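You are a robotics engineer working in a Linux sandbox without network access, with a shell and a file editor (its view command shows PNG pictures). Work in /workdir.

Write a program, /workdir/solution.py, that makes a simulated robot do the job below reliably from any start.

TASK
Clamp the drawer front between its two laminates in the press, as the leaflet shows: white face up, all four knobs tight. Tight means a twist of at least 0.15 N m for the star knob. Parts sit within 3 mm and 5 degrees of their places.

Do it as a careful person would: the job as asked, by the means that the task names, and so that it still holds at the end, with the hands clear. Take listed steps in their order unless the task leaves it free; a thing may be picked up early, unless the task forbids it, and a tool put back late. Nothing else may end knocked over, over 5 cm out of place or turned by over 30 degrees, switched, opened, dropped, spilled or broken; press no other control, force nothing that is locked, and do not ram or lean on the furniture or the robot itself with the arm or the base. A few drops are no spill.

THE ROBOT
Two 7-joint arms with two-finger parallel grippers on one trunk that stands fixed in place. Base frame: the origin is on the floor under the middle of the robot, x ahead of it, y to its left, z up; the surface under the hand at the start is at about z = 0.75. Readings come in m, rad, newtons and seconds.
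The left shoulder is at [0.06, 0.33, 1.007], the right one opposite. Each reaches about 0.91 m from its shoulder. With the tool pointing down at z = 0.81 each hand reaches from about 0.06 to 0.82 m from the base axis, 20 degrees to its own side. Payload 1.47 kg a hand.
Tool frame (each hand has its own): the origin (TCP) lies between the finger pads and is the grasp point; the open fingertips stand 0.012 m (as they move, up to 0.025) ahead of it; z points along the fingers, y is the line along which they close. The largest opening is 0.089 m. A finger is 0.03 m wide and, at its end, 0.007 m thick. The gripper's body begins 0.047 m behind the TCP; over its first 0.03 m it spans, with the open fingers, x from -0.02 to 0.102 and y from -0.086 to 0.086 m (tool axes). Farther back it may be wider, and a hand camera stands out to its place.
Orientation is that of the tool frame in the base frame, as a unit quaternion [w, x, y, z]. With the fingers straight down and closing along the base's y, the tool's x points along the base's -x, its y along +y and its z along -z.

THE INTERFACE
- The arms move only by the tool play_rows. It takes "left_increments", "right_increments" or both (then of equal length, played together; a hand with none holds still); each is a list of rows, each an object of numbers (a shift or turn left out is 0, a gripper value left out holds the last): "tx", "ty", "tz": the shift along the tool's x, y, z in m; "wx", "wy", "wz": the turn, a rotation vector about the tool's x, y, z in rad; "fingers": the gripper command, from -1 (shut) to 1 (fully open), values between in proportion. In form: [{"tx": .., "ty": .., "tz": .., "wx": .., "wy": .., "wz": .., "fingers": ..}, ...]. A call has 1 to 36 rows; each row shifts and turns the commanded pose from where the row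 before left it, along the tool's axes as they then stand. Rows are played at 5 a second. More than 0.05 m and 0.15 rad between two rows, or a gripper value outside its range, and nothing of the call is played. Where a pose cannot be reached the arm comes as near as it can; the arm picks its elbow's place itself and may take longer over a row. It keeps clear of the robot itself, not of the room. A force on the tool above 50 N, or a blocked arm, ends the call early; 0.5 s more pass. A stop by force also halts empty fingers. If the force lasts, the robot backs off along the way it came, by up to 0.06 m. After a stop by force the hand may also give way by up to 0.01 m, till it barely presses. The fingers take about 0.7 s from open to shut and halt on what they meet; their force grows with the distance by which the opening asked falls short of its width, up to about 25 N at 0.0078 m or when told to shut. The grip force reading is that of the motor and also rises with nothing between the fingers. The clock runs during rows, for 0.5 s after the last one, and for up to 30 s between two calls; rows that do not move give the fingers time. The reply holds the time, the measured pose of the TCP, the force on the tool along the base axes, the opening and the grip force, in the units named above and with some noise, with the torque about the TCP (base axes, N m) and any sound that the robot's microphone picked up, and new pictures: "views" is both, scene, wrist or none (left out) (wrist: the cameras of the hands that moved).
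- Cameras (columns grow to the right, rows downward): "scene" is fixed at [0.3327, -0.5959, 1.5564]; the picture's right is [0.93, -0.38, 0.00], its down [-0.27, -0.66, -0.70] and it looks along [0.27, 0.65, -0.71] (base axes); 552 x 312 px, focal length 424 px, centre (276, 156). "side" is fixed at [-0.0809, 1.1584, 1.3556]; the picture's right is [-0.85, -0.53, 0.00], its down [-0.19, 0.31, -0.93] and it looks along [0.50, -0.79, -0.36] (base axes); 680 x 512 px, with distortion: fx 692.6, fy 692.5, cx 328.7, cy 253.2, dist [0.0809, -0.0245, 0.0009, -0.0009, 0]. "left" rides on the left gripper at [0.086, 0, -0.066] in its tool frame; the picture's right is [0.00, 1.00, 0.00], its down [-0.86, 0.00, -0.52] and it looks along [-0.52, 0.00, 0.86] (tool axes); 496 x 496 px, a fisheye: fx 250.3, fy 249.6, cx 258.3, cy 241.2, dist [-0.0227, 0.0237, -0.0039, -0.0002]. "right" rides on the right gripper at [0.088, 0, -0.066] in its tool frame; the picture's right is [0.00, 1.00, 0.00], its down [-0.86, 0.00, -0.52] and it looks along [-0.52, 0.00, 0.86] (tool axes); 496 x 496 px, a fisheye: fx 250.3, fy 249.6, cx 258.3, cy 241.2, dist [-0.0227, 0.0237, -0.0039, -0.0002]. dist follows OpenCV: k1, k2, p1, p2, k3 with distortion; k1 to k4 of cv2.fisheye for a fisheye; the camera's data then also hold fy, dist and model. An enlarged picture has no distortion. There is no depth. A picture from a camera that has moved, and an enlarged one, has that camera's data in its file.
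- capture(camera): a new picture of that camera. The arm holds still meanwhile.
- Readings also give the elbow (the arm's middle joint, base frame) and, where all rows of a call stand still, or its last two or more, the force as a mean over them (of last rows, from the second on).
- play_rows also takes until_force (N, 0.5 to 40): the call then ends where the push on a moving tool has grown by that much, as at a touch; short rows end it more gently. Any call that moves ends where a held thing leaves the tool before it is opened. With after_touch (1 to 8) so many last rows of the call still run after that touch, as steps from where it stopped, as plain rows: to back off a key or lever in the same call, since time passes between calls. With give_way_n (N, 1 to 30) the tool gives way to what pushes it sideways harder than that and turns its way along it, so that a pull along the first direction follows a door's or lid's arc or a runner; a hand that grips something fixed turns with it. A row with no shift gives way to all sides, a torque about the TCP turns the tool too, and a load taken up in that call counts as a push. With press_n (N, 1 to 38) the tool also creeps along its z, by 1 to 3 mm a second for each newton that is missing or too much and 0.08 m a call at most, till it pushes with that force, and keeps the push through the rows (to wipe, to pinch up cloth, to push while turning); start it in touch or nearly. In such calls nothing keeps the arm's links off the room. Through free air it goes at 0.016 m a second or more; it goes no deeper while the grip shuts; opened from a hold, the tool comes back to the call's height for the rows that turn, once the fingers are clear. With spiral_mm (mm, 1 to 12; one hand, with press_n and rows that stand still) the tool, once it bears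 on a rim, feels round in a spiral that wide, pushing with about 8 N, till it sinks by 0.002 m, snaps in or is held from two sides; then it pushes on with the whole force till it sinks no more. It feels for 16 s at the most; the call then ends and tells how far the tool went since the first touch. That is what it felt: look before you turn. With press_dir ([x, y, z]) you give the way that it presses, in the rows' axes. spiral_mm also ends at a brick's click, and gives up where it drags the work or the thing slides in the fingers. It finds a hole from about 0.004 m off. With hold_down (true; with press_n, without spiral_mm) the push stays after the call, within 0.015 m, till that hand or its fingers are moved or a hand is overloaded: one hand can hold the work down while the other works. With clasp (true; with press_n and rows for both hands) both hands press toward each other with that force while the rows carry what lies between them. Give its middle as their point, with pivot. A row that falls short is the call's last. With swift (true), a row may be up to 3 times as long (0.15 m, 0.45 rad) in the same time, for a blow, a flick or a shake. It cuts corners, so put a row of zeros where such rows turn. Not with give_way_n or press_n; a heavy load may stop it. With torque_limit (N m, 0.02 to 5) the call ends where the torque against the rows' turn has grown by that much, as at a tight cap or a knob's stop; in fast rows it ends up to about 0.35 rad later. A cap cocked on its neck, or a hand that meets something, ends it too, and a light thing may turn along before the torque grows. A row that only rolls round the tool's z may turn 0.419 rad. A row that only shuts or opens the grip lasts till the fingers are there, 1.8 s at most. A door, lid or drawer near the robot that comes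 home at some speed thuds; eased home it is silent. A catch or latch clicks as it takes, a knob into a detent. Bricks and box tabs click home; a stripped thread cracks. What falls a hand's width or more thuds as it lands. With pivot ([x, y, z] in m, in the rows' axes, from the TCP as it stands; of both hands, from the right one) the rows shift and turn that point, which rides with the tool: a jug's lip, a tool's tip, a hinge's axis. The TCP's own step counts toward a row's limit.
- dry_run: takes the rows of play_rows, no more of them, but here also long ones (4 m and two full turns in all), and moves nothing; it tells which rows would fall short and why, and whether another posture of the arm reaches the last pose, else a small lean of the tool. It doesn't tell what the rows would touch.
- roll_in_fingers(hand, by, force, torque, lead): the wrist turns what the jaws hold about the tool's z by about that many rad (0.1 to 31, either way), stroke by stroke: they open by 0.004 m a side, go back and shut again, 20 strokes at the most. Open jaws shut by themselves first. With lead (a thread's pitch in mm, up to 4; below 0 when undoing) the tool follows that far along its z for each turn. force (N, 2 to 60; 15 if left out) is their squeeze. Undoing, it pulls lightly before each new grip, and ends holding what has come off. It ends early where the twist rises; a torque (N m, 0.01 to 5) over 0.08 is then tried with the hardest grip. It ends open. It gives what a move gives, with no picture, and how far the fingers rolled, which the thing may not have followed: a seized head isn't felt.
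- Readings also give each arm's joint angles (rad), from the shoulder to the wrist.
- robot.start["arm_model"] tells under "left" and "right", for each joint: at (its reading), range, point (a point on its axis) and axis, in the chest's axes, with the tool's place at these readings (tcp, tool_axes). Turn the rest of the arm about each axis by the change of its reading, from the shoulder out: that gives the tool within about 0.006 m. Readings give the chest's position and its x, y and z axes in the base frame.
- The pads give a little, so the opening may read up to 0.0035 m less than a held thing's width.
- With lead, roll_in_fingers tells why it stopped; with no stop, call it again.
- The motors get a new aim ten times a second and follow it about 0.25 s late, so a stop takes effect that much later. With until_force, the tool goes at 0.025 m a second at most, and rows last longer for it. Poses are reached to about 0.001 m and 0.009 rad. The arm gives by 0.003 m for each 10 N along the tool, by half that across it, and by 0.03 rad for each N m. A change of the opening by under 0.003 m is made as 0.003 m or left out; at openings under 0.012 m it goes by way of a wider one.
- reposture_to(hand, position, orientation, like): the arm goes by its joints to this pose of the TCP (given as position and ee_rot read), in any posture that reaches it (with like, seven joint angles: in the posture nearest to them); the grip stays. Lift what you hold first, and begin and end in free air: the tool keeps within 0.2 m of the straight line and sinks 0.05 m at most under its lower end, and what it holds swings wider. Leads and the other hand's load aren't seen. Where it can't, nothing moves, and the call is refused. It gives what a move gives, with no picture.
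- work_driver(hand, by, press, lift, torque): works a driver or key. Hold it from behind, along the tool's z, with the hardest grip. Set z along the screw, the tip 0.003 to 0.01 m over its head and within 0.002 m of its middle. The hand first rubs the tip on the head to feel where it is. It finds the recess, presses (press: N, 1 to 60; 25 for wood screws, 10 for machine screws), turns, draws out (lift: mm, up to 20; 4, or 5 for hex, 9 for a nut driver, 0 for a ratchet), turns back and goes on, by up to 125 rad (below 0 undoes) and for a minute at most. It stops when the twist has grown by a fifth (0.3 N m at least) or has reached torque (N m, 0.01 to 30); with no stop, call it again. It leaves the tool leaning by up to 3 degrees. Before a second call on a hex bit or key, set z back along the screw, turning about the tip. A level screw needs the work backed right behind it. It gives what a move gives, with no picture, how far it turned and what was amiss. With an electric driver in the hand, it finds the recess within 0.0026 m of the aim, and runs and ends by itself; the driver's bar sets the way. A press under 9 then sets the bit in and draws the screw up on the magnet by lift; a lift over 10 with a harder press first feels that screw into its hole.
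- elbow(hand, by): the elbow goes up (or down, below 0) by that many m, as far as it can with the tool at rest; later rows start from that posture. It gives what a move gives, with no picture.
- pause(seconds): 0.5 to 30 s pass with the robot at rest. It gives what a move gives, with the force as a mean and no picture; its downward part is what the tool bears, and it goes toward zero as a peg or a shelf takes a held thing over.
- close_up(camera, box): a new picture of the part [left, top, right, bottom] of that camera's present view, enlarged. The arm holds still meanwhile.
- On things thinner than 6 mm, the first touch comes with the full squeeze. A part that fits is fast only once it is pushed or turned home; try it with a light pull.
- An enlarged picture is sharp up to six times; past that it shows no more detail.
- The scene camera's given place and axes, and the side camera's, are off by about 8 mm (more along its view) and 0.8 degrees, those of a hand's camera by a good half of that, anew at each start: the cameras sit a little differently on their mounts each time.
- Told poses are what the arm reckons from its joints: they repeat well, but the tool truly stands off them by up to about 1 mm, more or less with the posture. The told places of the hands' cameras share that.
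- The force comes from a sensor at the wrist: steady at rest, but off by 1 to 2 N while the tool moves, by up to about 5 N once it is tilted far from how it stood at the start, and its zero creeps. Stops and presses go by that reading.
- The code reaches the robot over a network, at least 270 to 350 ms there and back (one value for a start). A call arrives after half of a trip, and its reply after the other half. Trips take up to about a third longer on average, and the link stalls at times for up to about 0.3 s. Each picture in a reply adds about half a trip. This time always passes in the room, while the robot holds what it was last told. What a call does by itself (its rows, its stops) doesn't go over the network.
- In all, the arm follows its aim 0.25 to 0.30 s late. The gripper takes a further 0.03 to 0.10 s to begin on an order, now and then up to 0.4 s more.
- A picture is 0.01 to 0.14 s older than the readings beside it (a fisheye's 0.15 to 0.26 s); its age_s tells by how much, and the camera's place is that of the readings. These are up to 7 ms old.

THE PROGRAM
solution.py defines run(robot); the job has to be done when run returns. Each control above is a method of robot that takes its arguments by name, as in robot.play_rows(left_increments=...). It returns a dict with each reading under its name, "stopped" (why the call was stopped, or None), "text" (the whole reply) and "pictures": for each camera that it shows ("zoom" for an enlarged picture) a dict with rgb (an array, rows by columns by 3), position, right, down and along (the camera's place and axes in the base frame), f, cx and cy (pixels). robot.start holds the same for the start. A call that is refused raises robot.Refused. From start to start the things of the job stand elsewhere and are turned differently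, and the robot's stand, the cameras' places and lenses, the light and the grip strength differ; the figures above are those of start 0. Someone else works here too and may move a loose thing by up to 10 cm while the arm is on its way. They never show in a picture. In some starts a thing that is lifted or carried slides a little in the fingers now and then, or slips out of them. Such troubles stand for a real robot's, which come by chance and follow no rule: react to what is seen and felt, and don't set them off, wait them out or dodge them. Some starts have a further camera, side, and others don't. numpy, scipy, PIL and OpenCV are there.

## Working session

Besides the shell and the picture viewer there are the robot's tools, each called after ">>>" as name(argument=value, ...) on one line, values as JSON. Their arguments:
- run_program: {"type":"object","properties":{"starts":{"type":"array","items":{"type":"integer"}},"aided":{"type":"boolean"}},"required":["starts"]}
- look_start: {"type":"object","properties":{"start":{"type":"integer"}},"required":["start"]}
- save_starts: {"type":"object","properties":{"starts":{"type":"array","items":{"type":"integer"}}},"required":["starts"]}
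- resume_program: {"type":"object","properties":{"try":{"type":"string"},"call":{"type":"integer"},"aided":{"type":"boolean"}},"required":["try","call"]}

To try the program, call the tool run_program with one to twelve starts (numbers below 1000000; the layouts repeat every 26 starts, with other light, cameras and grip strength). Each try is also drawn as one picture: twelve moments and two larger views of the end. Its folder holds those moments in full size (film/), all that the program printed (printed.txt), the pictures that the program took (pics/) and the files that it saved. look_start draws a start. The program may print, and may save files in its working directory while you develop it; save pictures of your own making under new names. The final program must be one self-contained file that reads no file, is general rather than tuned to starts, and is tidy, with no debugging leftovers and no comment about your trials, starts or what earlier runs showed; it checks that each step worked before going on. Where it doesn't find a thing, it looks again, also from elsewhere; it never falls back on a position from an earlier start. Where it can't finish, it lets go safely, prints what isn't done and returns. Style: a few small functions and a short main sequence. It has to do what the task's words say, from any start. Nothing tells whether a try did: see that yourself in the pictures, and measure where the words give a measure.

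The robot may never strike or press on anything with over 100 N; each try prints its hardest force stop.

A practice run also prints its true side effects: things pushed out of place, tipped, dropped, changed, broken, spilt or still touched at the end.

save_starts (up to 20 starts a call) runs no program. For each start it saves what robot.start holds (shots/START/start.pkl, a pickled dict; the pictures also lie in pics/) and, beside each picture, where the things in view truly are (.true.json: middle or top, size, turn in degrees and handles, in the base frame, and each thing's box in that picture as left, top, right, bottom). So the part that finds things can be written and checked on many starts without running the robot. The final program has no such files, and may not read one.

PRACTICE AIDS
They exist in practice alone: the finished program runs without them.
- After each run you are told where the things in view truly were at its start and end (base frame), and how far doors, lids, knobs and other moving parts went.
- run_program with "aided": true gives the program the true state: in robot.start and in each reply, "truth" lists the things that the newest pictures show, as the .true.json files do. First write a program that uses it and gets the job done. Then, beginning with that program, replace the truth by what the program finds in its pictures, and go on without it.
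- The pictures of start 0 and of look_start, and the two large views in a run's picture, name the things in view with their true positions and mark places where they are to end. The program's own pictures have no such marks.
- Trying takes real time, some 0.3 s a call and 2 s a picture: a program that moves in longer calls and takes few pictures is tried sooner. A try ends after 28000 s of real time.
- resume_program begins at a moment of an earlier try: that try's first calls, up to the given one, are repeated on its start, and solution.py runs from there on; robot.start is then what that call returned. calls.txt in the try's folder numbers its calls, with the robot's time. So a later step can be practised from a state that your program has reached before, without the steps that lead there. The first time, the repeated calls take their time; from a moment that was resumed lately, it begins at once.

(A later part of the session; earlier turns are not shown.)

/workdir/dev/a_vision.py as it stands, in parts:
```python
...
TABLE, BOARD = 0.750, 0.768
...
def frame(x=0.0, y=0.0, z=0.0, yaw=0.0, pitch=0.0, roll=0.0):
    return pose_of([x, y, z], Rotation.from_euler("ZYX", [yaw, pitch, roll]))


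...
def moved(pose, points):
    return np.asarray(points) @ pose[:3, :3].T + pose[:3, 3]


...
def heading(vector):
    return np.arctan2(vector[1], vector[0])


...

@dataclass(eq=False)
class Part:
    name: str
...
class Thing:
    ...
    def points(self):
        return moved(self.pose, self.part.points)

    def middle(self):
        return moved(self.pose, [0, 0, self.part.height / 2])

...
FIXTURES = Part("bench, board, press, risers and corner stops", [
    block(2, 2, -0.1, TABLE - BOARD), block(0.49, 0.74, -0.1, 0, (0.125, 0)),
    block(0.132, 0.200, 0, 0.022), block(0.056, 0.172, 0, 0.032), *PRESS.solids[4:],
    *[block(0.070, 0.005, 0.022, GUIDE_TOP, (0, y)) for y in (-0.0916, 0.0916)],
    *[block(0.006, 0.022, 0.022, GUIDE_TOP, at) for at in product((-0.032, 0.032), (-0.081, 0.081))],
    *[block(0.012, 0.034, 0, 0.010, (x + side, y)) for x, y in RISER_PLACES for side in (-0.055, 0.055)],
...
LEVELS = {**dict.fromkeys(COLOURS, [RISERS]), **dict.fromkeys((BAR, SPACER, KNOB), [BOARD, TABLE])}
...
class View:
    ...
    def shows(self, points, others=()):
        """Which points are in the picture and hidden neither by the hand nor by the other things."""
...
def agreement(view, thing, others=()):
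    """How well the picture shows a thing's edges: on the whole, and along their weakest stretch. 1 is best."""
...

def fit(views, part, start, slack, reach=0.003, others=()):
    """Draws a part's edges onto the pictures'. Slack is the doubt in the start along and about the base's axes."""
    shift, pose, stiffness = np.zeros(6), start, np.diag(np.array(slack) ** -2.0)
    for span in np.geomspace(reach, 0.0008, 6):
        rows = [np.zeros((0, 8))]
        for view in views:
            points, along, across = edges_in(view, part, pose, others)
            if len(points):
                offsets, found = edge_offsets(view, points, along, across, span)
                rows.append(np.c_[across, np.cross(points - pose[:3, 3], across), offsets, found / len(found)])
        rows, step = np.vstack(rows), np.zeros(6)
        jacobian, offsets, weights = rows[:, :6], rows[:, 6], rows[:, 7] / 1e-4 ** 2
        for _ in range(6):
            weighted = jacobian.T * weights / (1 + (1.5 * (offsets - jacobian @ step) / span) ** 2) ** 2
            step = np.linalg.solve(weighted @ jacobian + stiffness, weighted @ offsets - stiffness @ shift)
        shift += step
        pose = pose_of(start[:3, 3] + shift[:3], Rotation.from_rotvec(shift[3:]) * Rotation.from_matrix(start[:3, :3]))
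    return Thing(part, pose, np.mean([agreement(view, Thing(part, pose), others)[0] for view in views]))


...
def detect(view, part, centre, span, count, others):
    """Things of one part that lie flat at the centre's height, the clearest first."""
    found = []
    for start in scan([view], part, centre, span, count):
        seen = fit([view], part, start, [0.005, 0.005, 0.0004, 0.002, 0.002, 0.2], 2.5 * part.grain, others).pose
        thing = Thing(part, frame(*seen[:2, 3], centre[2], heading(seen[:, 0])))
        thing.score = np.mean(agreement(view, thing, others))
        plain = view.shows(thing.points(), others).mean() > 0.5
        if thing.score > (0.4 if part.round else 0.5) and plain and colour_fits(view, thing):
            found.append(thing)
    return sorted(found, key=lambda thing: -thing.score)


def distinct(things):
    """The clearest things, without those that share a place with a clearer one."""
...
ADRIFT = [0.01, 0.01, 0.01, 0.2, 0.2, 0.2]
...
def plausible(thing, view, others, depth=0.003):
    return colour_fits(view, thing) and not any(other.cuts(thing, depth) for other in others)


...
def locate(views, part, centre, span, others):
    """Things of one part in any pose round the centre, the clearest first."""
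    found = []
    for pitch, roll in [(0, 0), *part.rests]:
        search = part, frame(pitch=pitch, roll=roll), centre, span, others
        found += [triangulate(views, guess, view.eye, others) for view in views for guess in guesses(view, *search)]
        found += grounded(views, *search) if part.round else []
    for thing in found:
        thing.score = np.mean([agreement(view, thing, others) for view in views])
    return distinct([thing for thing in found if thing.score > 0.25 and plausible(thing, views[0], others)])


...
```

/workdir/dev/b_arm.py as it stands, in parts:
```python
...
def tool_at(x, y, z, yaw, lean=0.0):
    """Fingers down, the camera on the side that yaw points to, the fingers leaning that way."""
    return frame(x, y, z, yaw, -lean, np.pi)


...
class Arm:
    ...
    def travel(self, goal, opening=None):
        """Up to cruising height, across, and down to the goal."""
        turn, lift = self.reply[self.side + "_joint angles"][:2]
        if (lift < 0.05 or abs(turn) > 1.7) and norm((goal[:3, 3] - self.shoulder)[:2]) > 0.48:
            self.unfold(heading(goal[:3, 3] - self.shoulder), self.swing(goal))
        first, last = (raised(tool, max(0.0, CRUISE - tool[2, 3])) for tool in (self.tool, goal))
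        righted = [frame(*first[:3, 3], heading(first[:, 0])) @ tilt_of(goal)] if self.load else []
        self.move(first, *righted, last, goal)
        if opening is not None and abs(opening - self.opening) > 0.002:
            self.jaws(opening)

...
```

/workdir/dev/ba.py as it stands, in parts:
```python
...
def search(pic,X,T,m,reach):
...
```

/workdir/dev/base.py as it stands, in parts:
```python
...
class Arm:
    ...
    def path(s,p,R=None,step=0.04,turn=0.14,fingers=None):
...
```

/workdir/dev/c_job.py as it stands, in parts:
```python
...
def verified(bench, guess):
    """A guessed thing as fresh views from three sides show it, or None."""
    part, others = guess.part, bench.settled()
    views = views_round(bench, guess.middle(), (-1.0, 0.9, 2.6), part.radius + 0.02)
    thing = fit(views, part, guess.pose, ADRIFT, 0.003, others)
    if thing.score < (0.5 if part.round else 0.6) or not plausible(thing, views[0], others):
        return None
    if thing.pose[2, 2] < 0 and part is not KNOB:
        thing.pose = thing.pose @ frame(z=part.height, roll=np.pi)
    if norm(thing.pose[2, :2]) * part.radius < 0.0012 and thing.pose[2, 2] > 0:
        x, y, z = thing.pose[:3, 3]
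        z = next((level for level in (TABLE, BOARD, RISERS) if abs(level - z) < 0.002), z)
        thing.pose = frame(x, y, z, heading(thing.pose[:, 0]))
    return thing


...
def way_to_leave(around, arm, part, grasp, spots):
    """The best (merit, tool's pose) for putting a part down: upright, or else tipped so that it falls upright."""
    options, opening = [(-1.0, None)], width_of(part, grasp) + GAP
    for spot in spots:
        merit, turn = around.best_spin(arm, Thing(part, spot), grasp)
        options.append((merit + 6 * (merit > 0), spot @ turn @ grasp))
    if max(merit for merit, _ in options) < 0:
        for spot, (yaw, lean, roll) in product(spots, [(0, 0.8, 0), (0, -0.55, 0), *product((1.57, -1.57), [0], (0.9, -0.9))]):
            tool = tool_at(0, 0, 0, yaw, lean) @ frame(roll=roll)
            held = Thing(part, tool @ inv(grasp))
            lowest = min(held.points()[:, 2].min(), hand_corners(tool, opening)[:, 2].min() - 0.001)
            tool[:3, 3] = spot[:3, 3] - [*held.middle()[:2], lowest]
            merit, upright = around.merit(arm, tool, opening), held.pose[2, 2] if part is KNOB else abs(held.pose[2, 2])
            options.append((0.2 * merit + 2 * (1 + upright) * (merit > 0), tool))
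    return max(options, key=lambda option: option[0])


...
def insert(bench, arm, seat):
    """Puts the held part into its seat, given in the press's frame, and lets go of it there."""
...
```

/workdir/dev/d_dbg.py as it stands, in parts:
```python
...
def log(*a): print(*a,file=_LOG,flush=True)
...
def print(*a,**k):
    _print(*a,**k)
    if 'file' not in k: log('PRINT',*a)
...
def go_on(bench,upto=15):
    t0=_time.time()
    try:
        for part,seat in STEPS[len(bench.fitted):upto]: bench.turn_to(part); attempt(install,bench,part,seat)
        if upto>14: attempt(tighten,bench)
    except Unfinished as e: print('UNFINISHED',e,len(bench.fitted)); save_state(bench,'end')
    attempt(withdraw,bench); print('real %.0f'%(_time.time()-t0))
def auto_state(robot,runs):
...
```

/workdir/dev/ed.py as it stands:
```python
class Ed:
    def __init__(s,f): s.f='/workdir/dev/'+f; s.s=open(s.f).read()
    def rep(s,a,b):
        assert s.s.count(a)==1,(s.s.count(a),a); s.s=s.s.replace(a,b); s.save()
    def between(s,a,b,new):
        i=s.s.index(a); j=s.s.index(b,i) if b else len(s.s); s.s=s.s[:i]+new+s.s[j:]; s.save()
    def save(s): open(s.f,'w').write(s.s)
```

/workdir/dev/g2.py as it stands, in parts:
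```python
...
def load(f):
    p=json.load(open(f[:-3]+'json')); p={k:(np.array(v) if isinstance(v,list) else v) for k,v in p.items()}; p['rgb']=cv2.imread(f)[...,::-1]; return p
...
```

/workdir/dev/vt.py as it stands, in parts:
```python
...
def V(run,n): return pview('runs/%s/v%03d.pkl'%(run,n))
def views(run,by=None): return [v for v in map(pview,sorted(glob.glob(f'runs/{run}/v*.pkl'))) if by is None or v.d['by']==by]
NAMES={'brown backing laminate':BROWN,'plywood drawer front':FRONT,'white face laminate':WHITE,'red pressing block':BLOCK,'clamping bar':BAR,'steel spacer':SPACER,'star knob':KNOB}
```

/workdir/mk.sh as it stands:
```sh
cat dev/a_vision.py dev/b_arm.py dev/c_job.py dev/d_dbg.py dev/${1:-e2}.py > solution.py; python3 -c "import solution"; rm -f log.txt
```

```bash
cd /workdir && cat > dev/rg.py <<'E'
# regression of glance / look_again / in_hand / confirm against truth
import sys; sys.path.insert(0,'dev')
from vt import *
def things(tr): return tr.get('things',tr) if isinstance(tr,dict) else (tr or [])
def part_of(t): return next((p for k,p in NAMES.items() if k in t['name']),None)
def may_lie(press,thing):
    x, y, _ = moved(inv(press), thing.pose[:3, 3])
    return (-0.12 < x < 0.37 and abs(y) < 0.37) == (thing.pose[2, 3] > TABLE + 0.005) and not (abs(x) < 0.07 and abs(y) < 0.105)
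for run in sys.argv[1:]:
    G=views(run,'glance')[:15]; press=G[0].d['press']; fx=[Thing(FIXTURES,press)]; loose=[]; tr={}; t0=time.time()
    for v in G:
        for t in things(v.d['truth']):
            if part_of(t): tr[tuple(np.round(t['centre'],3))]=t
        f=[t for p in LEVELS for z in LEVELS[p] for t in detect(v,p,np.r_[v.d['points'][:2],z],0.16,6,fx)]
        loose=distinct(loose+[t for t in f if may_lie(press,t) and v.shows(t.points()).mean()>0.9])
    out=[]; worst=0; low=1
    for t in loose:
        d=min(norm(t.middle()-x['centre']) for x in tr.values() if part_of(x) is t.part)
        if d>0.004: out.append('FP %s %.2f %s d%.0f'%(t.part.name,t.score,t.middle().round(3),d*1e3))
        else: worst=max(worst,d); low=min(low,t.score)
    for x in tr.values():
        if not any(t.part is part_of(x) and norm(t.middle()-x['centre'])<0.004 for t in loose): out.append('MISS %s %s tilt %d'%(x['name'],x['centre'],x['tilt']))
    print(run,'worst %.1f low %.2f %.0fs'%(worst*1e3,low,time.time()-t0),out,flush=True)
E
export OMP_NUM_THREADS=1; (python3 dev/rg.py 027_start84 027_start86 027_start88 027_start90 > v/a.txt &  python3 dev/rg.py 027_start95 027_start99 027_start93 027_start96 > v/b.txt; wait); cat v/a.txt v/b.txt
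```

```text
027_start84 worst 1.7 low 0.66 30s ['MISS steel spacer [0.739, -0.273, 0.76] tilt 90']
027_start86 worst 1.7 low 0.66 29s ['MISS steel spacer [0.572, -0.276, 0.76] tilt 90', 'MISS steel spacer [0.654, -0.274, 0.76] tilt 90']
027_start88 worst 1.4 low 0.57 31s []
027_start90 worst 1.6 low 0.65 30s []
027_start95 worst 0.7 low 0.61 31s ['MISS steel spacer [0.46, -0.278, 0.76] tilt 90']
027_start99 worst 1.2 low 0.57 30s ['MISS steel spacer [0.656, -0.221, 0.76] tilt 90']
027_start93 worst 1.8 low 0.63 30s []
027_start96 worst 1.8 low 0.59 31s []
```

```bash
cd /workdir && cat > dev/rv.py <<'E'
import sys,re; sys.path.insert(0,'dev')
from vt import *
P={p.name:p for p in LEVELS}; R={}
for f in sorted(glob.glob('runs/02[4-9]*/log.txt')):
    run=f.split('/')[1]
    for l in open(f):
        m=re.match(r'\s+fit verified v(\d+) (.*?) (-?\d\.\d\d) \[.*?\] \((\S+) (\S+) (\S+) y(\S+) p(\S+) r(\S+)\) (?:TRUE d(\[.*?\]))?',l)
        if not m: continue
        W=[V(run,int(m[1])+k) for k in range(3)]; part=P[m[2]]; x=[float(m[k]) for k in range(4,10)]; press=W[0].d['press']
        others=[Thing(FIXTURES,press)]+[Thing(P[n],press@p) for n,p in W[0].d['fitted']]
        t=fit(W,part,frame(*x[:3],*np.radians(x[3:])),ADRIFT,0.003,others)
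        ok=m[10] and norm(eval(m[10]))<4.5
        a=np.mean([agreement(v,t,others) for v in W],0)
        R.setdefault((part.round,bool(ok)),[]).append('%.2f/%.2f%s'%(a.mean(),a[0],'' if plausible(t,W[0],others) else 'i'))
for k,v in R.items(): print('round,true=',k,' '.join(sorted(v,reverse=not k[1])[:25]))
E
OMP_NUM_THREADS=1 python3 dev/rv.py; grep -A12 "PLAN.*direct False" runs/027_start86/log.txt runs/027_start84/log.txt runs/027_start99/log.txt -h | grep -v "unfold\|lower seat\|sight_press\|in_hand" | cut -c1-215 | head -60
```

```text
round,true= (False, False) 0.85/0.90i 0.85/0.90i 0.83/0.89 0.75/0.88i 0.72/0.86i 0.71/0.85i 0.65/0.85i 0.29/0.64 0.29/0.49 0.29/0.49 0.28/0.46 0.26/0.53 0.26/0.48 0.25/0.49 0.24/0.48 0.20/0.47 0.19/0.38 0.17/0.44i 0.17/0.41 0.16/0.41i 0.16/0.33 0.15/0.38i 0.15/0.35 0.14/0.35 0.13/0.34i
round,true= (False, True) 0.59/0.72 0.60/0.74 0.62/0.74 0.66/0.83 0.69/0.80 0.70/0.85 0.71/0.81 0.72/0.82 0.74/0.81 0.74/0.82 0.75/0.83 0.75/0.84 0.75/0.84 0.75/0.85 0.75/0.85 0.76/0.82 0.76/0.83 0.77/0.86 0.77/0.86 0.78/0.82 0.79/0.84 0.79/0.85 0.81/0.87 0.81/0.87 0.81/0.87
round,true= (True, False) 0.21/0.32 0.18/0.39 0.17/0.39 0.17/0.38 0.16/0.35 0.15/0.36 0.15/0.35 0.14/0.36 0.13/0.28 0.12/0.27 0.10/0.27 0.09/0.33i 0.08/0.34 0.07/0.34 0.06/0.25 0.04/0.21 0.04/0.20 0.04/0.15 0.01/0.23 0.01/0.19 0.01/0.18 0.01/0.13 0.00/0.15 -0.09/-0.01 -0.07/0.10
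round,true= (True, True) 0.45/0.62 0.53/0.67 0.58/0.81 0.60/0.81 0.61/0.74 0.62/0.73 0.63/0.76 0.63/0.77 0.64/0.75 0.65/0.77 0.66/0.78 0.66/0.78 0.66/0.78 0.66/0.84 0.72/0.81
PLAN t936 spacer [0.048 0.045 0.086] right (0.6544 -0.2684 0.7607 y-135.1 p89.4 r-34.1) tool (0.6513 -0.2841 0.7777 y79.0 p0.0 r180.0) direct False True [ 0.011 -0.     0.017]
   fit look_again v113 spacer 0.78 [ 0.1 -0.  -0.1 -0.4 -0.   0. ] (0.6543 -0.2684 0.7606 y-133.8 p89.3 r-33.2) TRUE d[-1, 1, 1] yaw -11.0 tilt 90
   settle [ 0.3  0.1 -0.3  0.1 -0.1 -0.2] swing 1.31 spare 0.120 [-0.178, 0.611, 0.307, 1.679, -0.227, 0.888, -1.169]
   lower pick left 1.2 xy [0.7 0.6] [0.3, -0.4, 0.3] 0.0356 
   settle [-0.2  0.5 -0.2 -0.2 -0.  -0.2] swing -0.75 spare 0.352 [0.407, 0.784, 0.887, 2.297, 1.323, -1.26, -0.532]
   lower set_down left 2.7 xy [0.1 0.1] [0.2, -0.5, 0.3] 0.0204 stopped in row 11 (right hand): the force on the tool change
SETDOWN t970 (0.4006 -0.0136 0.8331 y-0.5 p-45.8 r-179.4)
   search hunt t975 v114 spacer [ 0.421 -0.014  0.775] ['0.55(0.4011 -0.0113 0.7500 y-0.3 p0.0 r0.0)TRUE d[-1, 0, 0] yaw 168.0 tilt 180']
   !! t979 right (0.3874 0.0050 0.9582 y87.3 p-3.2 r179.9) 0.0888 {'right hand out of reach, approached as far as the arm can': 'row 10 (row 10: joint 6, 7 at its end (1 is at the shoulder); short by 0.008 m and 0.1
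   !! t980 right (0.3865 0.0054 0.9585 y87.7 p-3.2 r179.9) 0.0888 {'right hand out of reach, approached as far as the arm can': 'row 1 (row 1: joint 6, 7 at its end (1 is at the shoulder); short by 0.006 m and 0.07 
   fit verified v115 spacer 0.77 [ 1.  -0.   0.6 -1.1 -0.5 -0.1] (0.4020 -0.0113 0.7506 y-0.4 p-0.5 r-1.1) TRUE d[0, 0, 1] yaw 168.0 tilt 180
PLAN t989 spacer [0.048 0.045 0.086] left (0.4020 -0.0113 0.7500 y-0.4 p0.0 r0.0) tool (0.4020 -0.0113 0.7765 y-45.4 p0.0 r180.0) direct True True [0.    0.    0.022]
--
PLAN t1082 spacer [ 0.048 -0.045  0.086] right (0.5712 -0.2808 0.7606 y40.1 p89.3 r-48.0) tool (0.5710 -0.2868 0.7777 y88.1 p0.0 r180.0) direct False True [ 0.011 -0.     0.017]
   !! t1091 right (0.4761 -0.3920 0.9918 y35.6 p0.2 r179.6) 0.0888 {'right hand out of reach, approached as far as the arm can': 'row 9 (row 9: joint 6, 7 at its end (1 is at the shoulder); short by 0.02 m and 0.122
   !! t1092 right (0.4785 -0.3856 0.9828 y37.6 p-0.3 r179.5) 0.0888 {'right hand out of reach, approached as far as the arm can': 'row 1 (row 1: joint 6, 7 at its end (1 is at the shoulder); short by 0.019 m and 0.0
   fit look_again v126 spacer 0.68 [ 0.   0.4  0.1 -0.1 -0.   0. ] (0.5709 -0.2808 0.7606 y40.8 p89.3 r-47.4) TRUE d[-1, 0, 1] yaw 178.0 tilt 90
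   !! t1095 right (0.4798 -0.3828 0.9788 y38.5 p-0.4 r179.4) 0.0348 {'right hand out of reach, approached as far as the arm can': 'row 1 (row 1: joint 6, 7 at its end (1 is at the shoulder); short by 0.025 m and 0.1
   !! t1096 right (0.4818 -0.3795 0.9739 y39.6 p-0.4 r179.4) 0.0348 {'right hand out of reach, approached as far as the arm can': 'row 1 (row 1: joint 6, 7 at its end (1 is at the shoulder); short by 0.025 m and 0.1
   !! t1097 right (0.4830 -0.3767 0.9693 y40.6 p-0.4 r178.9) 0.0348 {'right hand out of reach, approached as far as the arm can': 'row 1 (row 1: joint 6, 7 at its end (1 is at the shoulder); short by 0.024 m and 0.1
   !! t1098 right (0.4840 -0.3734 0.9653 y41.7 p-0.9 r178.9) 0.0348 {'right hand out of reach, approached as far as the arm can': 'row 1 (row 1: joint 6, 7 at its end (1 is at the shoulder); short by 0.023 m and 0.1
   !! t1099 right (0.4857 -0.3709 0.9604 y42.6 p-0.9 r178.9) 0.0348 {'right hand out of reach, approached as far as the arm can': 'row 1 (row 1: joint 6, 7 at its end (1 is at the shoulder); short by 0.023 m and 0.1
   !! t1100 right (0.4858 -0.3681 0.9575 y43.2 p-0.9 r178.9) 0.0348 {'right hand out of reach, approached as far as the arm can': 'row 1 (row 1: joint 6, 7 at its end (1 is at the shoulder); short by 0.027 m and 0.1
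PRINT Trying again: the right arm fell short.
PLAN t1100 spacer [ 0.048 -0.045  0.086] right (0.5709 -0.2808 0.7606 y40.8 p89.3 r-47.4) tool (0.5709 -0.2812 0.7801 y88.2 p17.2 r180.0) direct False True [0.011 0.    0.017]
   !! t1103 right (0.4866 -0.3660 0.9563 y43.6 p-1.0 r178.4) 0.0348 {'right hand out of reach, approached as far as the arm can': 'row 2 (row 2: joint 6, 7 at its end (1 is at the shoulder); short by 0.012 m and 0.0
   !! t1104 right (0.4872 -0.3638 0.9542 y44.1 p-0.4 r178.5) 0.0348 {'right hand out of reach, approached as far as the arm can': 'row 1 (row 1: joint 6, 7 at its end (1 is at the shoulder); short by 0.016 m and 0.0
   fit look_again v127 spacer 0.67 [ 0.  -0.2 -0.   0.2 -0.  -0. ] (0.5711 -0.2808 0.7606 y41.3 p89.3 r-46.8) TRUE d[-1, 0, 1] yaw 178.0 tilt 90
   !! t1106 right (0.4873 -0.3618 0.9517 y44.7 p-0.4 r178.5) 0.0348 {'right hand out of reach, approached as far as the arm can': 'row 1 (row 1: joint 6, 7 at its end (1 is at the shoulder); short by 0.019 m and 0.0
   !! t1107 right (0.4881 -0.3600 0.9485 y45.1 p-0.4 r177.9) 0.0348 {'right hand out of reach, approached as far as the arm can': 'row 1 (row 1: joint 6, 7 at its end (1 is at the shoulder); short by 0.019 m and 0.0
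   !! t1108 right (0.4885 -0.3583 0.9459 y45.5 p0.1 r178.0) 0.0348 {'right hand out of reach, approached as far as the arm can': 'row 1 (row 1: joint 6, 7 at its end (1 is at the shoulder); short by 0.019 m and 0.08
   !! t1109 right (0.4885 -0.3563 0.9438 y46.2 p0.1 r178.0) 0.0348 {'right hand out of reach, approached as far as the arm can': 'row 1 (row 1: joint 6, 7 at its end (1 is at the shoulder); short by 0.019 m and 0.08
   !! t1110 right (0.4892 -0.3539 0.9418 y46.6 p0.2 r177.5) 0.0348 {'right hand out of reach, approached as far as the arm can': 'row 1 (row 1: joint 6, 7 at its end (1 is at the shoulder); short by 0.018 m and 0.08
   !! t1111 right (0.4893 -0.3526 0.9387 y47.2 p0.7 r177.6) 0.0348 {'right hand out of reach, approached as far as the arm can': 'row 1 (row 1: joint 6, 7 at its end (1 is at the shoulder); short by 0.018 m and 0.08
PRINT Trying again: the right arm fell short.
PLAN t1111 spacer [ 0.048 -0.045  0.086] right (0.5711 -0.2808 0.7606 y41.3 p89.3 r-46.8) tool (0.5709 -0.2868 0.7776 y-92.0 p0.0 r-180.0) direct False True [-0.011  0.     0.017]
   fit look_again v128 spacer 0.75 [ 0.   0.4  0.3  0.3  0.  -0. ] (0.5708 -0.2805 0.7606 y41.0 p89.3 r-46.7) TRUE d[-1, 1, 1] yaw 178.0 tilt 90
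   settle [-0.3  0.4 -0.8 -0.  -0.2 -0.3] swing -1.70 spare 0.200 [-0.386, 1.021, 0.942, 1.323, 2.313, -1.203, -0.925]
   lower pick left -1.4 xy [-0.3 -0.3] [0.3, -0.6, -0.1] 0.0348 
   settle [ 0.1 -0.1 -0.3 -0.  -0.3  0.4] swing -0.73 spare 0.344 [1.477, 0.539, -0.278, 2.295, 1.625, -0.607, -0.464]
   lower set_down left 1.8 xy [-0.2 -0.4] [0.5, -0.6, 0.7] 0.02 stopped in row 12 (right hand): the force on the tool change
SETDOWN t1141 (0.4158 -0.0146 0.8343 y0.4 p-45.9 r179.7)
   search hunt t1147 v129 spacer [ 0.421 -0.014  0.761] ['0.66(0.4188 -0.0149 0.7500 y0.0 p0.0 r0.0)TRUE d[0, -1, 0] yaw -22.0 tilt 0']
   !! t1151 right (0.4013 0.0005 0.9584 y84.6 p-3.6 r-180.0) 0.0888 {'right hand out of reach, approached as far as the arm can': 'row 9 (row 9: joint 6, 7 at its end (1 is at the shoulder); short by 0.01 m and 0.10
   !! t1152 right (0.4011 0.0004 0.9585 y84.7 p-3.6 r179.8) 0.0888 {'right hand out of reach, approached as far as the arm can': 'row 1 (row 1: joint 6, 7 at its end (1 is at the shoulder); short by 0.007 m and 0.08
   fit verified v130 spacer 0.79 [-0.1  0.5  0.9 -1.7 -1.  -0.7] (0.4188 -0.0144 0.7509 y-0.7 p-1.0 r-1.7) TRUE d[0, 0, 1] yaw -22.0 tilt 0
PLAN t1161 spacer [ 0.048 -0.045  0.086] left (0.4188 -0.0144 0.7500 y-0.7 p0.0 r0.0) tool (0.4188 -0.0144 0.7765 y-45.7 p0.0 r180.0) direct True True [0.    0.    0.022]
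--
PLAN t1944 spacer [ 0.048 -0.045  0.086] right (0.7386 -0.2783 0.7601 y164.2 p88.8 r82.8) tool (0.7377 -0.2842 0.7771 y81.4 p0.0 r-180.0) direct False True [0.011 0.    0.017]
   fit look_again v203 spacer 0.65 [ 0.  -0.4 -0.3  0.2  0.  -0. ] (0.7390 -0.2786 0.7600 y164.9 p88.8 r83.8) TRUE d[1, -1, 0] yaw -9.0 tilt 90
   settle [-0.4 -0.1  0.1  0.2  0.2  0.2] swing 1.35 spare 0.034 [0.038, 0.913, 0.047, 1.129, -0.04, 1.105, -1.328]
   lower pick left -0.1 xy [-0.1 -0.1] [0.4, -0.2, -0.5] 0.0356 
   settle [-0.8  0.1  0.4 -0.2 -0.2  0.2] swing -0.75 spare 0.354 [-1.084, -0.813, 2.175, 2.145, 2.644, -0.279, -1.323]
   lower set_down left 2.6 xy [ 0.4 -0.5] [0.6, -0.9, 1.4] 0.0204 stopped in row 11 (right hand): the force on the tool change
SETDOWN t1982 (0.3998 -0.0158 0.8331 y0.6 p-46.0 r179.4)
   !! t1985 right (0.3737 -0.0527 0.9513 y33.8 p-20.0 r180.0) 0.0335 {'right hand out of reach, approached as far as the arm can': 'row 12 (row 12: joint 3, 5 at its end (1 is at the shoulder); short by 0.004 m and 
   search hunt t1987 v204 spacer [ 0.419 -0.015  0.775] ['0.59(0.4019 -0.0186 0.7500 y0.1 p0.0 r0.0)TRUE d[-1, -1, 0] yaw 30.0 tilt 180']
   !! t1989 right (0.3727 -0.0534 0.9816 y33.8 p-20.0 r180.0) 0.0888 {'right hand out of reach, approached as far as the arm can': 'row 2 (row 2: joint 3, 5 at its end (1 is at the shoulder); short by 0.028 m and 0.
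   fit verified v205 spacer 0.81 [ 0.8 -0.1  0.3  0.4  0.2 -0.7] (0.4027 -0.0187 0.7503 y-0.7 p0.2 r0.4) TRUE d[0, -1, 0] yaw 30.0 tilt 180
--
```

```bash
cd /workdir && python3 - <<'E'
import glob,re,numpy as np
J=[]
for f in glob.glob('runs/02[57]*/log.txt'):
    for l in open(f):
        if l.startswith('   settle'): J.append(eval(l[l.rindex('['):])+[float(re.search(r'swing (\S+)',l)[1]),float(re.search(r'spare (\S+)',l)[1]),int(f.split('start')[1][:-8])])
J=np.array(J); np.set_printoptions(precision=2,suppress=True,linewidth=150)
print(len(J)); print(np.percentile(J,[0,1,5,50,95,99,100],axis=0)); print(J[(J[:,5]<0.1)|(abs(J[:,4])>1.2)|(abs(J[:,2])>1.3)])
E
grep -h "out of reach" runs/02[57]*/log.txt | wc -l; grep -c "out of reach" runs/02[57]*/log.txt | tr '\n' ' '; grep -B1 -A9 "Trying again: the bar" runs/027_start99/log.txt | grep -v settle | cut -c1-200 | head -24; grep -B4 "Trying again: the bar needs" runs/027_start99/log.txt | cut -c1-200; grep -B5 -A3 "didn't get" runs/027_start86/log.txt | cut -c1-200
```

```text
512
[[-1.25 -0.81 -0.76  0.86 -0.49 -1.26 -2.44 -2.63  0.01  0.  ]
 [-0.27  0.   -0.42  0.98 -0.38  0.18 -1.61 -1.66  0.02  0.  ]
 [-0.16  0.13 -0.21  1.12 -0.3   0.59 -1.21 -1.28  0.03  2.  ]
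 [ 0.21  0.49  0.13  1.73 -0.06  0.98  0.11  0.02  0.13 88.  ]
 [ 0.61  0.89  0.45  2.25  0.13  1.2   2.41  2.4   0.26 99.  ]
 [ 0.75  1.    0.53  2.45  0.65  1.27  2.45  2.4   0.34 99.  ]
 [ 1.48  1.07  2.38  2.66  2.64  1.4   2.56  2.62  0.36 99.  ]]
[[-1.08 -0.81  2.17  2.15  2.64 -0.28 -1.32 -0.75  0.35 84.  ]
 [-1.25 -0.8   2.38  1.97  2.46 -0.42 -1.17 -0.82  0.31 99.  ]
 [ 0.41  0.78  0.89  2.3   1.32 -1.26 -0.53 -0.75  0.35 86.  ]
 [-0.39  1.02  0.94  1.32  2.31 -1.2  -0.93 -1.7   0.2  86.  ]
 [ 1.48  0.54 -0.28  2.29  1.62 -0.61 -0.46 -0.73  0.34 86.  ]]
24
runs/025_start0/log.txt:0 runs/025_start1/log.txt:0 runs/025_start10/log.txt:0 runs/025_start11/log.txt:0 runs/025_start2/log.txt:0 runs/025_start3/log.txt:0 runs/025_start4/log.txt:0 runs/025_start5/log.txt:0 runs/025_start6/log.txt:0 runs/025_start7/log.txt:0 runs/025_start8/log.txt:0 runs/025_start9/log.txt:0 runs/027_start84/log.txt:2 runs/027_start86/log.txt:22 runs/027_start88/log.txt:0 runs/027_start90/log.txt:0 runs/027_start93/log.txt:0 runs/027_start95/log.txt:0 runs/027_start96/log.txt:0 runs/027_start99/log.txt:0    det look_again v45 bar ['0.77(0.7381 -0.0957 0.7680 y96.2TRUE d[0, -2, 0] yaw -84.0 tilt 0']
PRINT Trying again: the bar needs another grasp.
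PLAN t337 bar [0.    0.045 0.068] right (0.7381 -0.0957 0.7680 y96.2 p0.0 r0.0) tool (0.7358 -0.0755 0.7976 y96.2 p-34.4 r180.0) direct True True [-0.028  0.     0.006]
   det look_again v46 bar ['0.84(0.7380 -0.0958 0.7680 y96.2TRUE d[0, -2, 0] yaw -84.0 tilt 0']
   lower pick left 0.2 xy [-0.4 -0.6] [0.2, -1.0, 0.5] 0.0348 
   in_hand v47 bar 0.83 [ 1.  -0.1 -0.   0.  -0.3  0.4] TRUE d[0, 0, 0] yaw -180.0 tilt 0
   fit sight_press v48 press without its bed 0.65 [-0.5 -1.1  0.1 -0.   0.  -0. ] (0.5946 0.1639 0.7681 y0.0 p0.0 r-0.0) 
   lower seat_by_feel left 1.9 xy [0.8 0.3] [-0.3, -0.5, 3.0] 0.0221 
   fit confirm v49 bar 0.81 [-0.6 -1.   0.   0.   0.  -0.4] (0.5945 0.2089 0.8360 y-0.4 p0.0 r0.0) TRUE d[-1, -1, 0] yaw 180.0 tilt 0
--
   det look_again v50 bar []
PRINT Trying again: the bar isn't where it was seen.
   unfold right (np.float64(0.45042846155828054), np.float64(-0.0016112589361911844)) [0.232, 0.113, 0.234, 1.73, -0.03, 1.307, 0.023]
   search hunt t390 v51 bar [ 0.604 -0.068  0.777] ['0.84(0.6761 -0.1189 0.7680 y-1.2 p0.0 r0.0)TRUE d[-1, -1, 0] yaw -1.0 tilt 0']
   fit verified v52 bar 0.88 [ 0.4  0.2  0.6  0.1  0.1 -0. ] (0.6765 -0.1187 0.7686 y-1.2 p0.1 r0.1) TRUE d[0, -1, 1] yaw -1.0 tilt 0
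PLAN t404 bar [ 0.    -0.045  0.068] right (0.6765 -0.1187 0.7680 y-1.2 p0.0 r0.0) tool (0.6794 -0.1188 0.7995 y-1.2 p-11.5 r180.0) direct True True [-0.007  0.     0.021]
   det look_again v55 bar ['0.76(0.6762 -0.1187 0.7680 y-1.2TRUE d[-1, -1, 0] yaw -1.0 tilt 0']
   lower pick left 0.1 xy [0. 0.] [-0.3, -0.3, 0.7] 0.0348 
   in_hand v56 bar 0.87 [-0.  -0.3 -1.3  0.   0.7  0.2] TRUE d[0, -1, -1] yaw 0.0 tilt 0
   fit sight_press v57 press without its bed 0.59 [-0.1 -0.7 -0.1 -0.   0.  -0. ] (0.5950 0.1642 0.7679 y0.0 p0.0 r-0.0) 
FITTED 4 red block t323
PLAN t323 bar [0.    0.045 0.068] right (0.7376 -0.0950 0.7680 y96.2 p0.0 r0.0) tool (0.7341 -0.0633 0.7976 y96.2 p-34.4 r180.0) direct True True [-0.038 -0.    -0.001]
   unfold right (np.float64(0.3767589794514638), np.float64(1.30276456069517)) [0.202, 0.108, 0.185, 1.73, -0.023, 1.306, -1.29]
   det look_again v45 bar ['0.77(0.7381 -0.0957 0.7680 y96.2TRUE d[0, -2, 0] yaw -84.0 tilt 0']
PRINT Trying again: the bar needs another grasp.
PLAN t1161 spacer [ 0.048 -0.045  0.086] left (0.4188 -0.0144 0.7500 y-0.7 p0.0 r0.0) tool (0.4188 -0.0144 0.7765 y-45.7 p0.0 r180.0) direct True True [0.    0.    0.022]
   unfold left (np.float64(-0.7647674362360598), np.float64(-0.032353550832143085)) [0.349, 0.115, 0.44, 1.735, -0.049, 1.304, 0.002]
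   det look_again v133 spacer ['0.72(0.4191 -0.0133 0.7500 y0.1 TRUE d[0, 1, 0] yaw -22.0 tilt 0']
   settle [ 0.  -0.4  0.7  0.1 -0.   0.1] swing -0.02 spare 0.216 [0.387, 0.34, 0.386, 2.121, -0.195, 0.714, 0.119]
   lower pick left -0.2 xy [ 0.3 -0. ] [0.7, -0.8, 0.4] 0.0356 
PRINT Trying again: the fingers didn't get the spacer.
   search hunt t1190 v134 spacer [ 0.42  -0.013  0.777] ['0.64(0.3563 -0.0438 0.7500 y0.2 p0.0 r0.0)TRUE d[0, 1, 0] yaw -23.0 tilt 0']
   !! t1199 right (0.3507 -0.0393 0.9654 y94.1 p-0.1 r179.8) 0.0888 {'right hand out of reach, approached as far as the arm can': 'row 16 (row 16: joint 6, 7 at its end (1 is at the shoulder); short b
   !! t1200 right (0.3495 -0.0364 0.9649 y94.5 p-0.2 r179.8) 0.0888 {'right hand out of reach, approached as far as the arm can': 'row 1 (row 1: joint 6, 7 at its end (1 is at the shoulder); short by 
```

```bash
cd /workdir && grep -h DROP runs/018*/log.txt runs/018*/printed.txt runs/019*/log.txt 2>/dev/null | sort -u | sed 's/DROP //; s/ v [0-9]*$//; s/  */ /g' | grep "knob\|spacer\|bar" | awk '{printf "%s %s %s | ", $1,$2,$NF}'; echo; python3 - <<'E'
import sys; sys.path.insert(0,'dev')
from ed import Ed
e=Ed('a_vision.py')
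e.rep('''def fit(views, part, start''','''def clarity(views, thing, others):
    return np.mean([agreement(view, thing, others) for view in views])


def fit(views, part, start''')
e.rep("thing.score = np.mean(agreement(view, thing, others))","thing.score = clarity([view], thing, others)")
e.rep("thing.score = np.mean([agreement(view, thing, others) for view in views])","thing.score = clarity(views, thing, others)")
e=Ed('c_job.py')
e.rep("if thing.score < (0.5 if part.round else 0.6) or not","if clarity(views, thing, others) < (0.33 if part.round else 0.45) or not")
e.rep("""        for spot, (yaw, lean, roll) in product(spots, [(0, 0.8, 0), (0, -0.55, 0), *product((1.57, -1.57), [0], (0.9, -0.9))]):
            tool = tool_at(0, 0, 0, yaw, lean) @ frame(roll=roll)
""","""        for spot, (swing, lean, roll) in product(spots, TIPPINGS):
            tool = tool_at(0, 0, 0, heading(spot[:3, 3] - arm.shoulder) + swing, lean) @ frame(roll=roll)
""")
e.rep("""@dataclass
class Plan:""","""# Swing, lean and roll of a hand that tips a thing; each keeps the wrist bent.
TIPPINGS = [(1.5, 0.8, 0), (-1.5, 0.8, 0), (0, -0.55, 0), (0, 0, 0.9), (0, 0, -0.9)]


@dataclass
class Plan:""")
e=Ed('b_arm.py')
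e.rep("""        turn, lift = self.reply[self.side + "_joint angles"][:2]
        if (lift < 0.05 or abs(turn) > 1.7) and norm((goal[:3, 3] - self.shoulder)[:2]) > 0.48:
""","""        turn, lift, _, _, forearm, bend, _ = self.reply[self.side + "_joint angles"]
        folded = (lift < 0.05 or abs(turn) > 1.7) and norm((goal[:3, 3] - self.shoulder)[:2]) > 0.48
        if folded or abs(forearm) > 1.8 or bend < -0.1:
""")
E
cat > dev/e10.py <<'E'
def run(robot):
    bench=auto_state(robot,['027_start86']); go_on(bench,10)
E
sh mk.sh e10; grep "FITTED" runs/027_start86/log.txt | sed -n 6,8p; python3 -c "
import pickle;print(pickle.load(open('runs/027_start86/s6.pkl','rb'))['t'])"; awk '$2>850 && $2<870' runs/027_start86/calls.txt
```

```text
FITTED 6 bar t862
FITTED 7 spacer t900
FITTED 8 spacer t936
861.9
303 852.2 s play_rows
304 852.5 s close_up
305 853.2 s close_up
306 855.0 s play_rows
307 859.0 s play_rows
308 860.2 s play_rows
309 861.9 s play_rows
310 862.2 s close_up
311 869.2 s play_rows
```

```bash
cd /workdir && ls && wc -l dev/a_vision.py dev/b_arm.py dev/c_job.py dev/d_dbg.py && cat dev/e10.py dev/e9.py dev/e0.py && ls runs 2>/dev/null | tail -20
```

```text
dev
dev_bak1
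dev_bak2
dev_bak3
mk.sh
pics
runs
shots
solution.py
start0
v
  472 dev/a_vision.py
  249 dev/b_arm.py
  477 dev/c_job.py
  120 dev/d_dbg.py
 1318 total
def run(robot):
    bench=auto_state(robot,['027_start86']); go_on(bench,10)
def run(robot):
    t0=_time.time()
    rng=np.random.default_rng(int(robot.start['pictures']['left']['rgb'].sum()))
    bench=prepare(robot)
    inject(robot,{BROWN:1,FRONT:1,WHITE:1,BLOCK:1},rng)
    try:
        for part,seat in STEPS[:4]: install(bench,part,seat)
    except (Unfinished,Setback) as e: print('UNFINISHED',e,len(bench.fitted)); save_state(bench,'end')
    for arm in bench.arms: arm.park()
    print('real %.0f'%(_time.time()-t0))
_run=run
def run(robot):
    t0=_time.time(); _run(robot); save_state(BENCH[0],'end'); print('real %.0f'%(_time.time()-t0))
025_start1
025_start10
025_start11
025_start2
025_start3
025_start4
025_start5
025_start6
025_start7
025_start8
025_start9
026_start53
027_start84
027_start86
027_start88
027_start90
027_start93
027_start95
027_start96
027_start99
```

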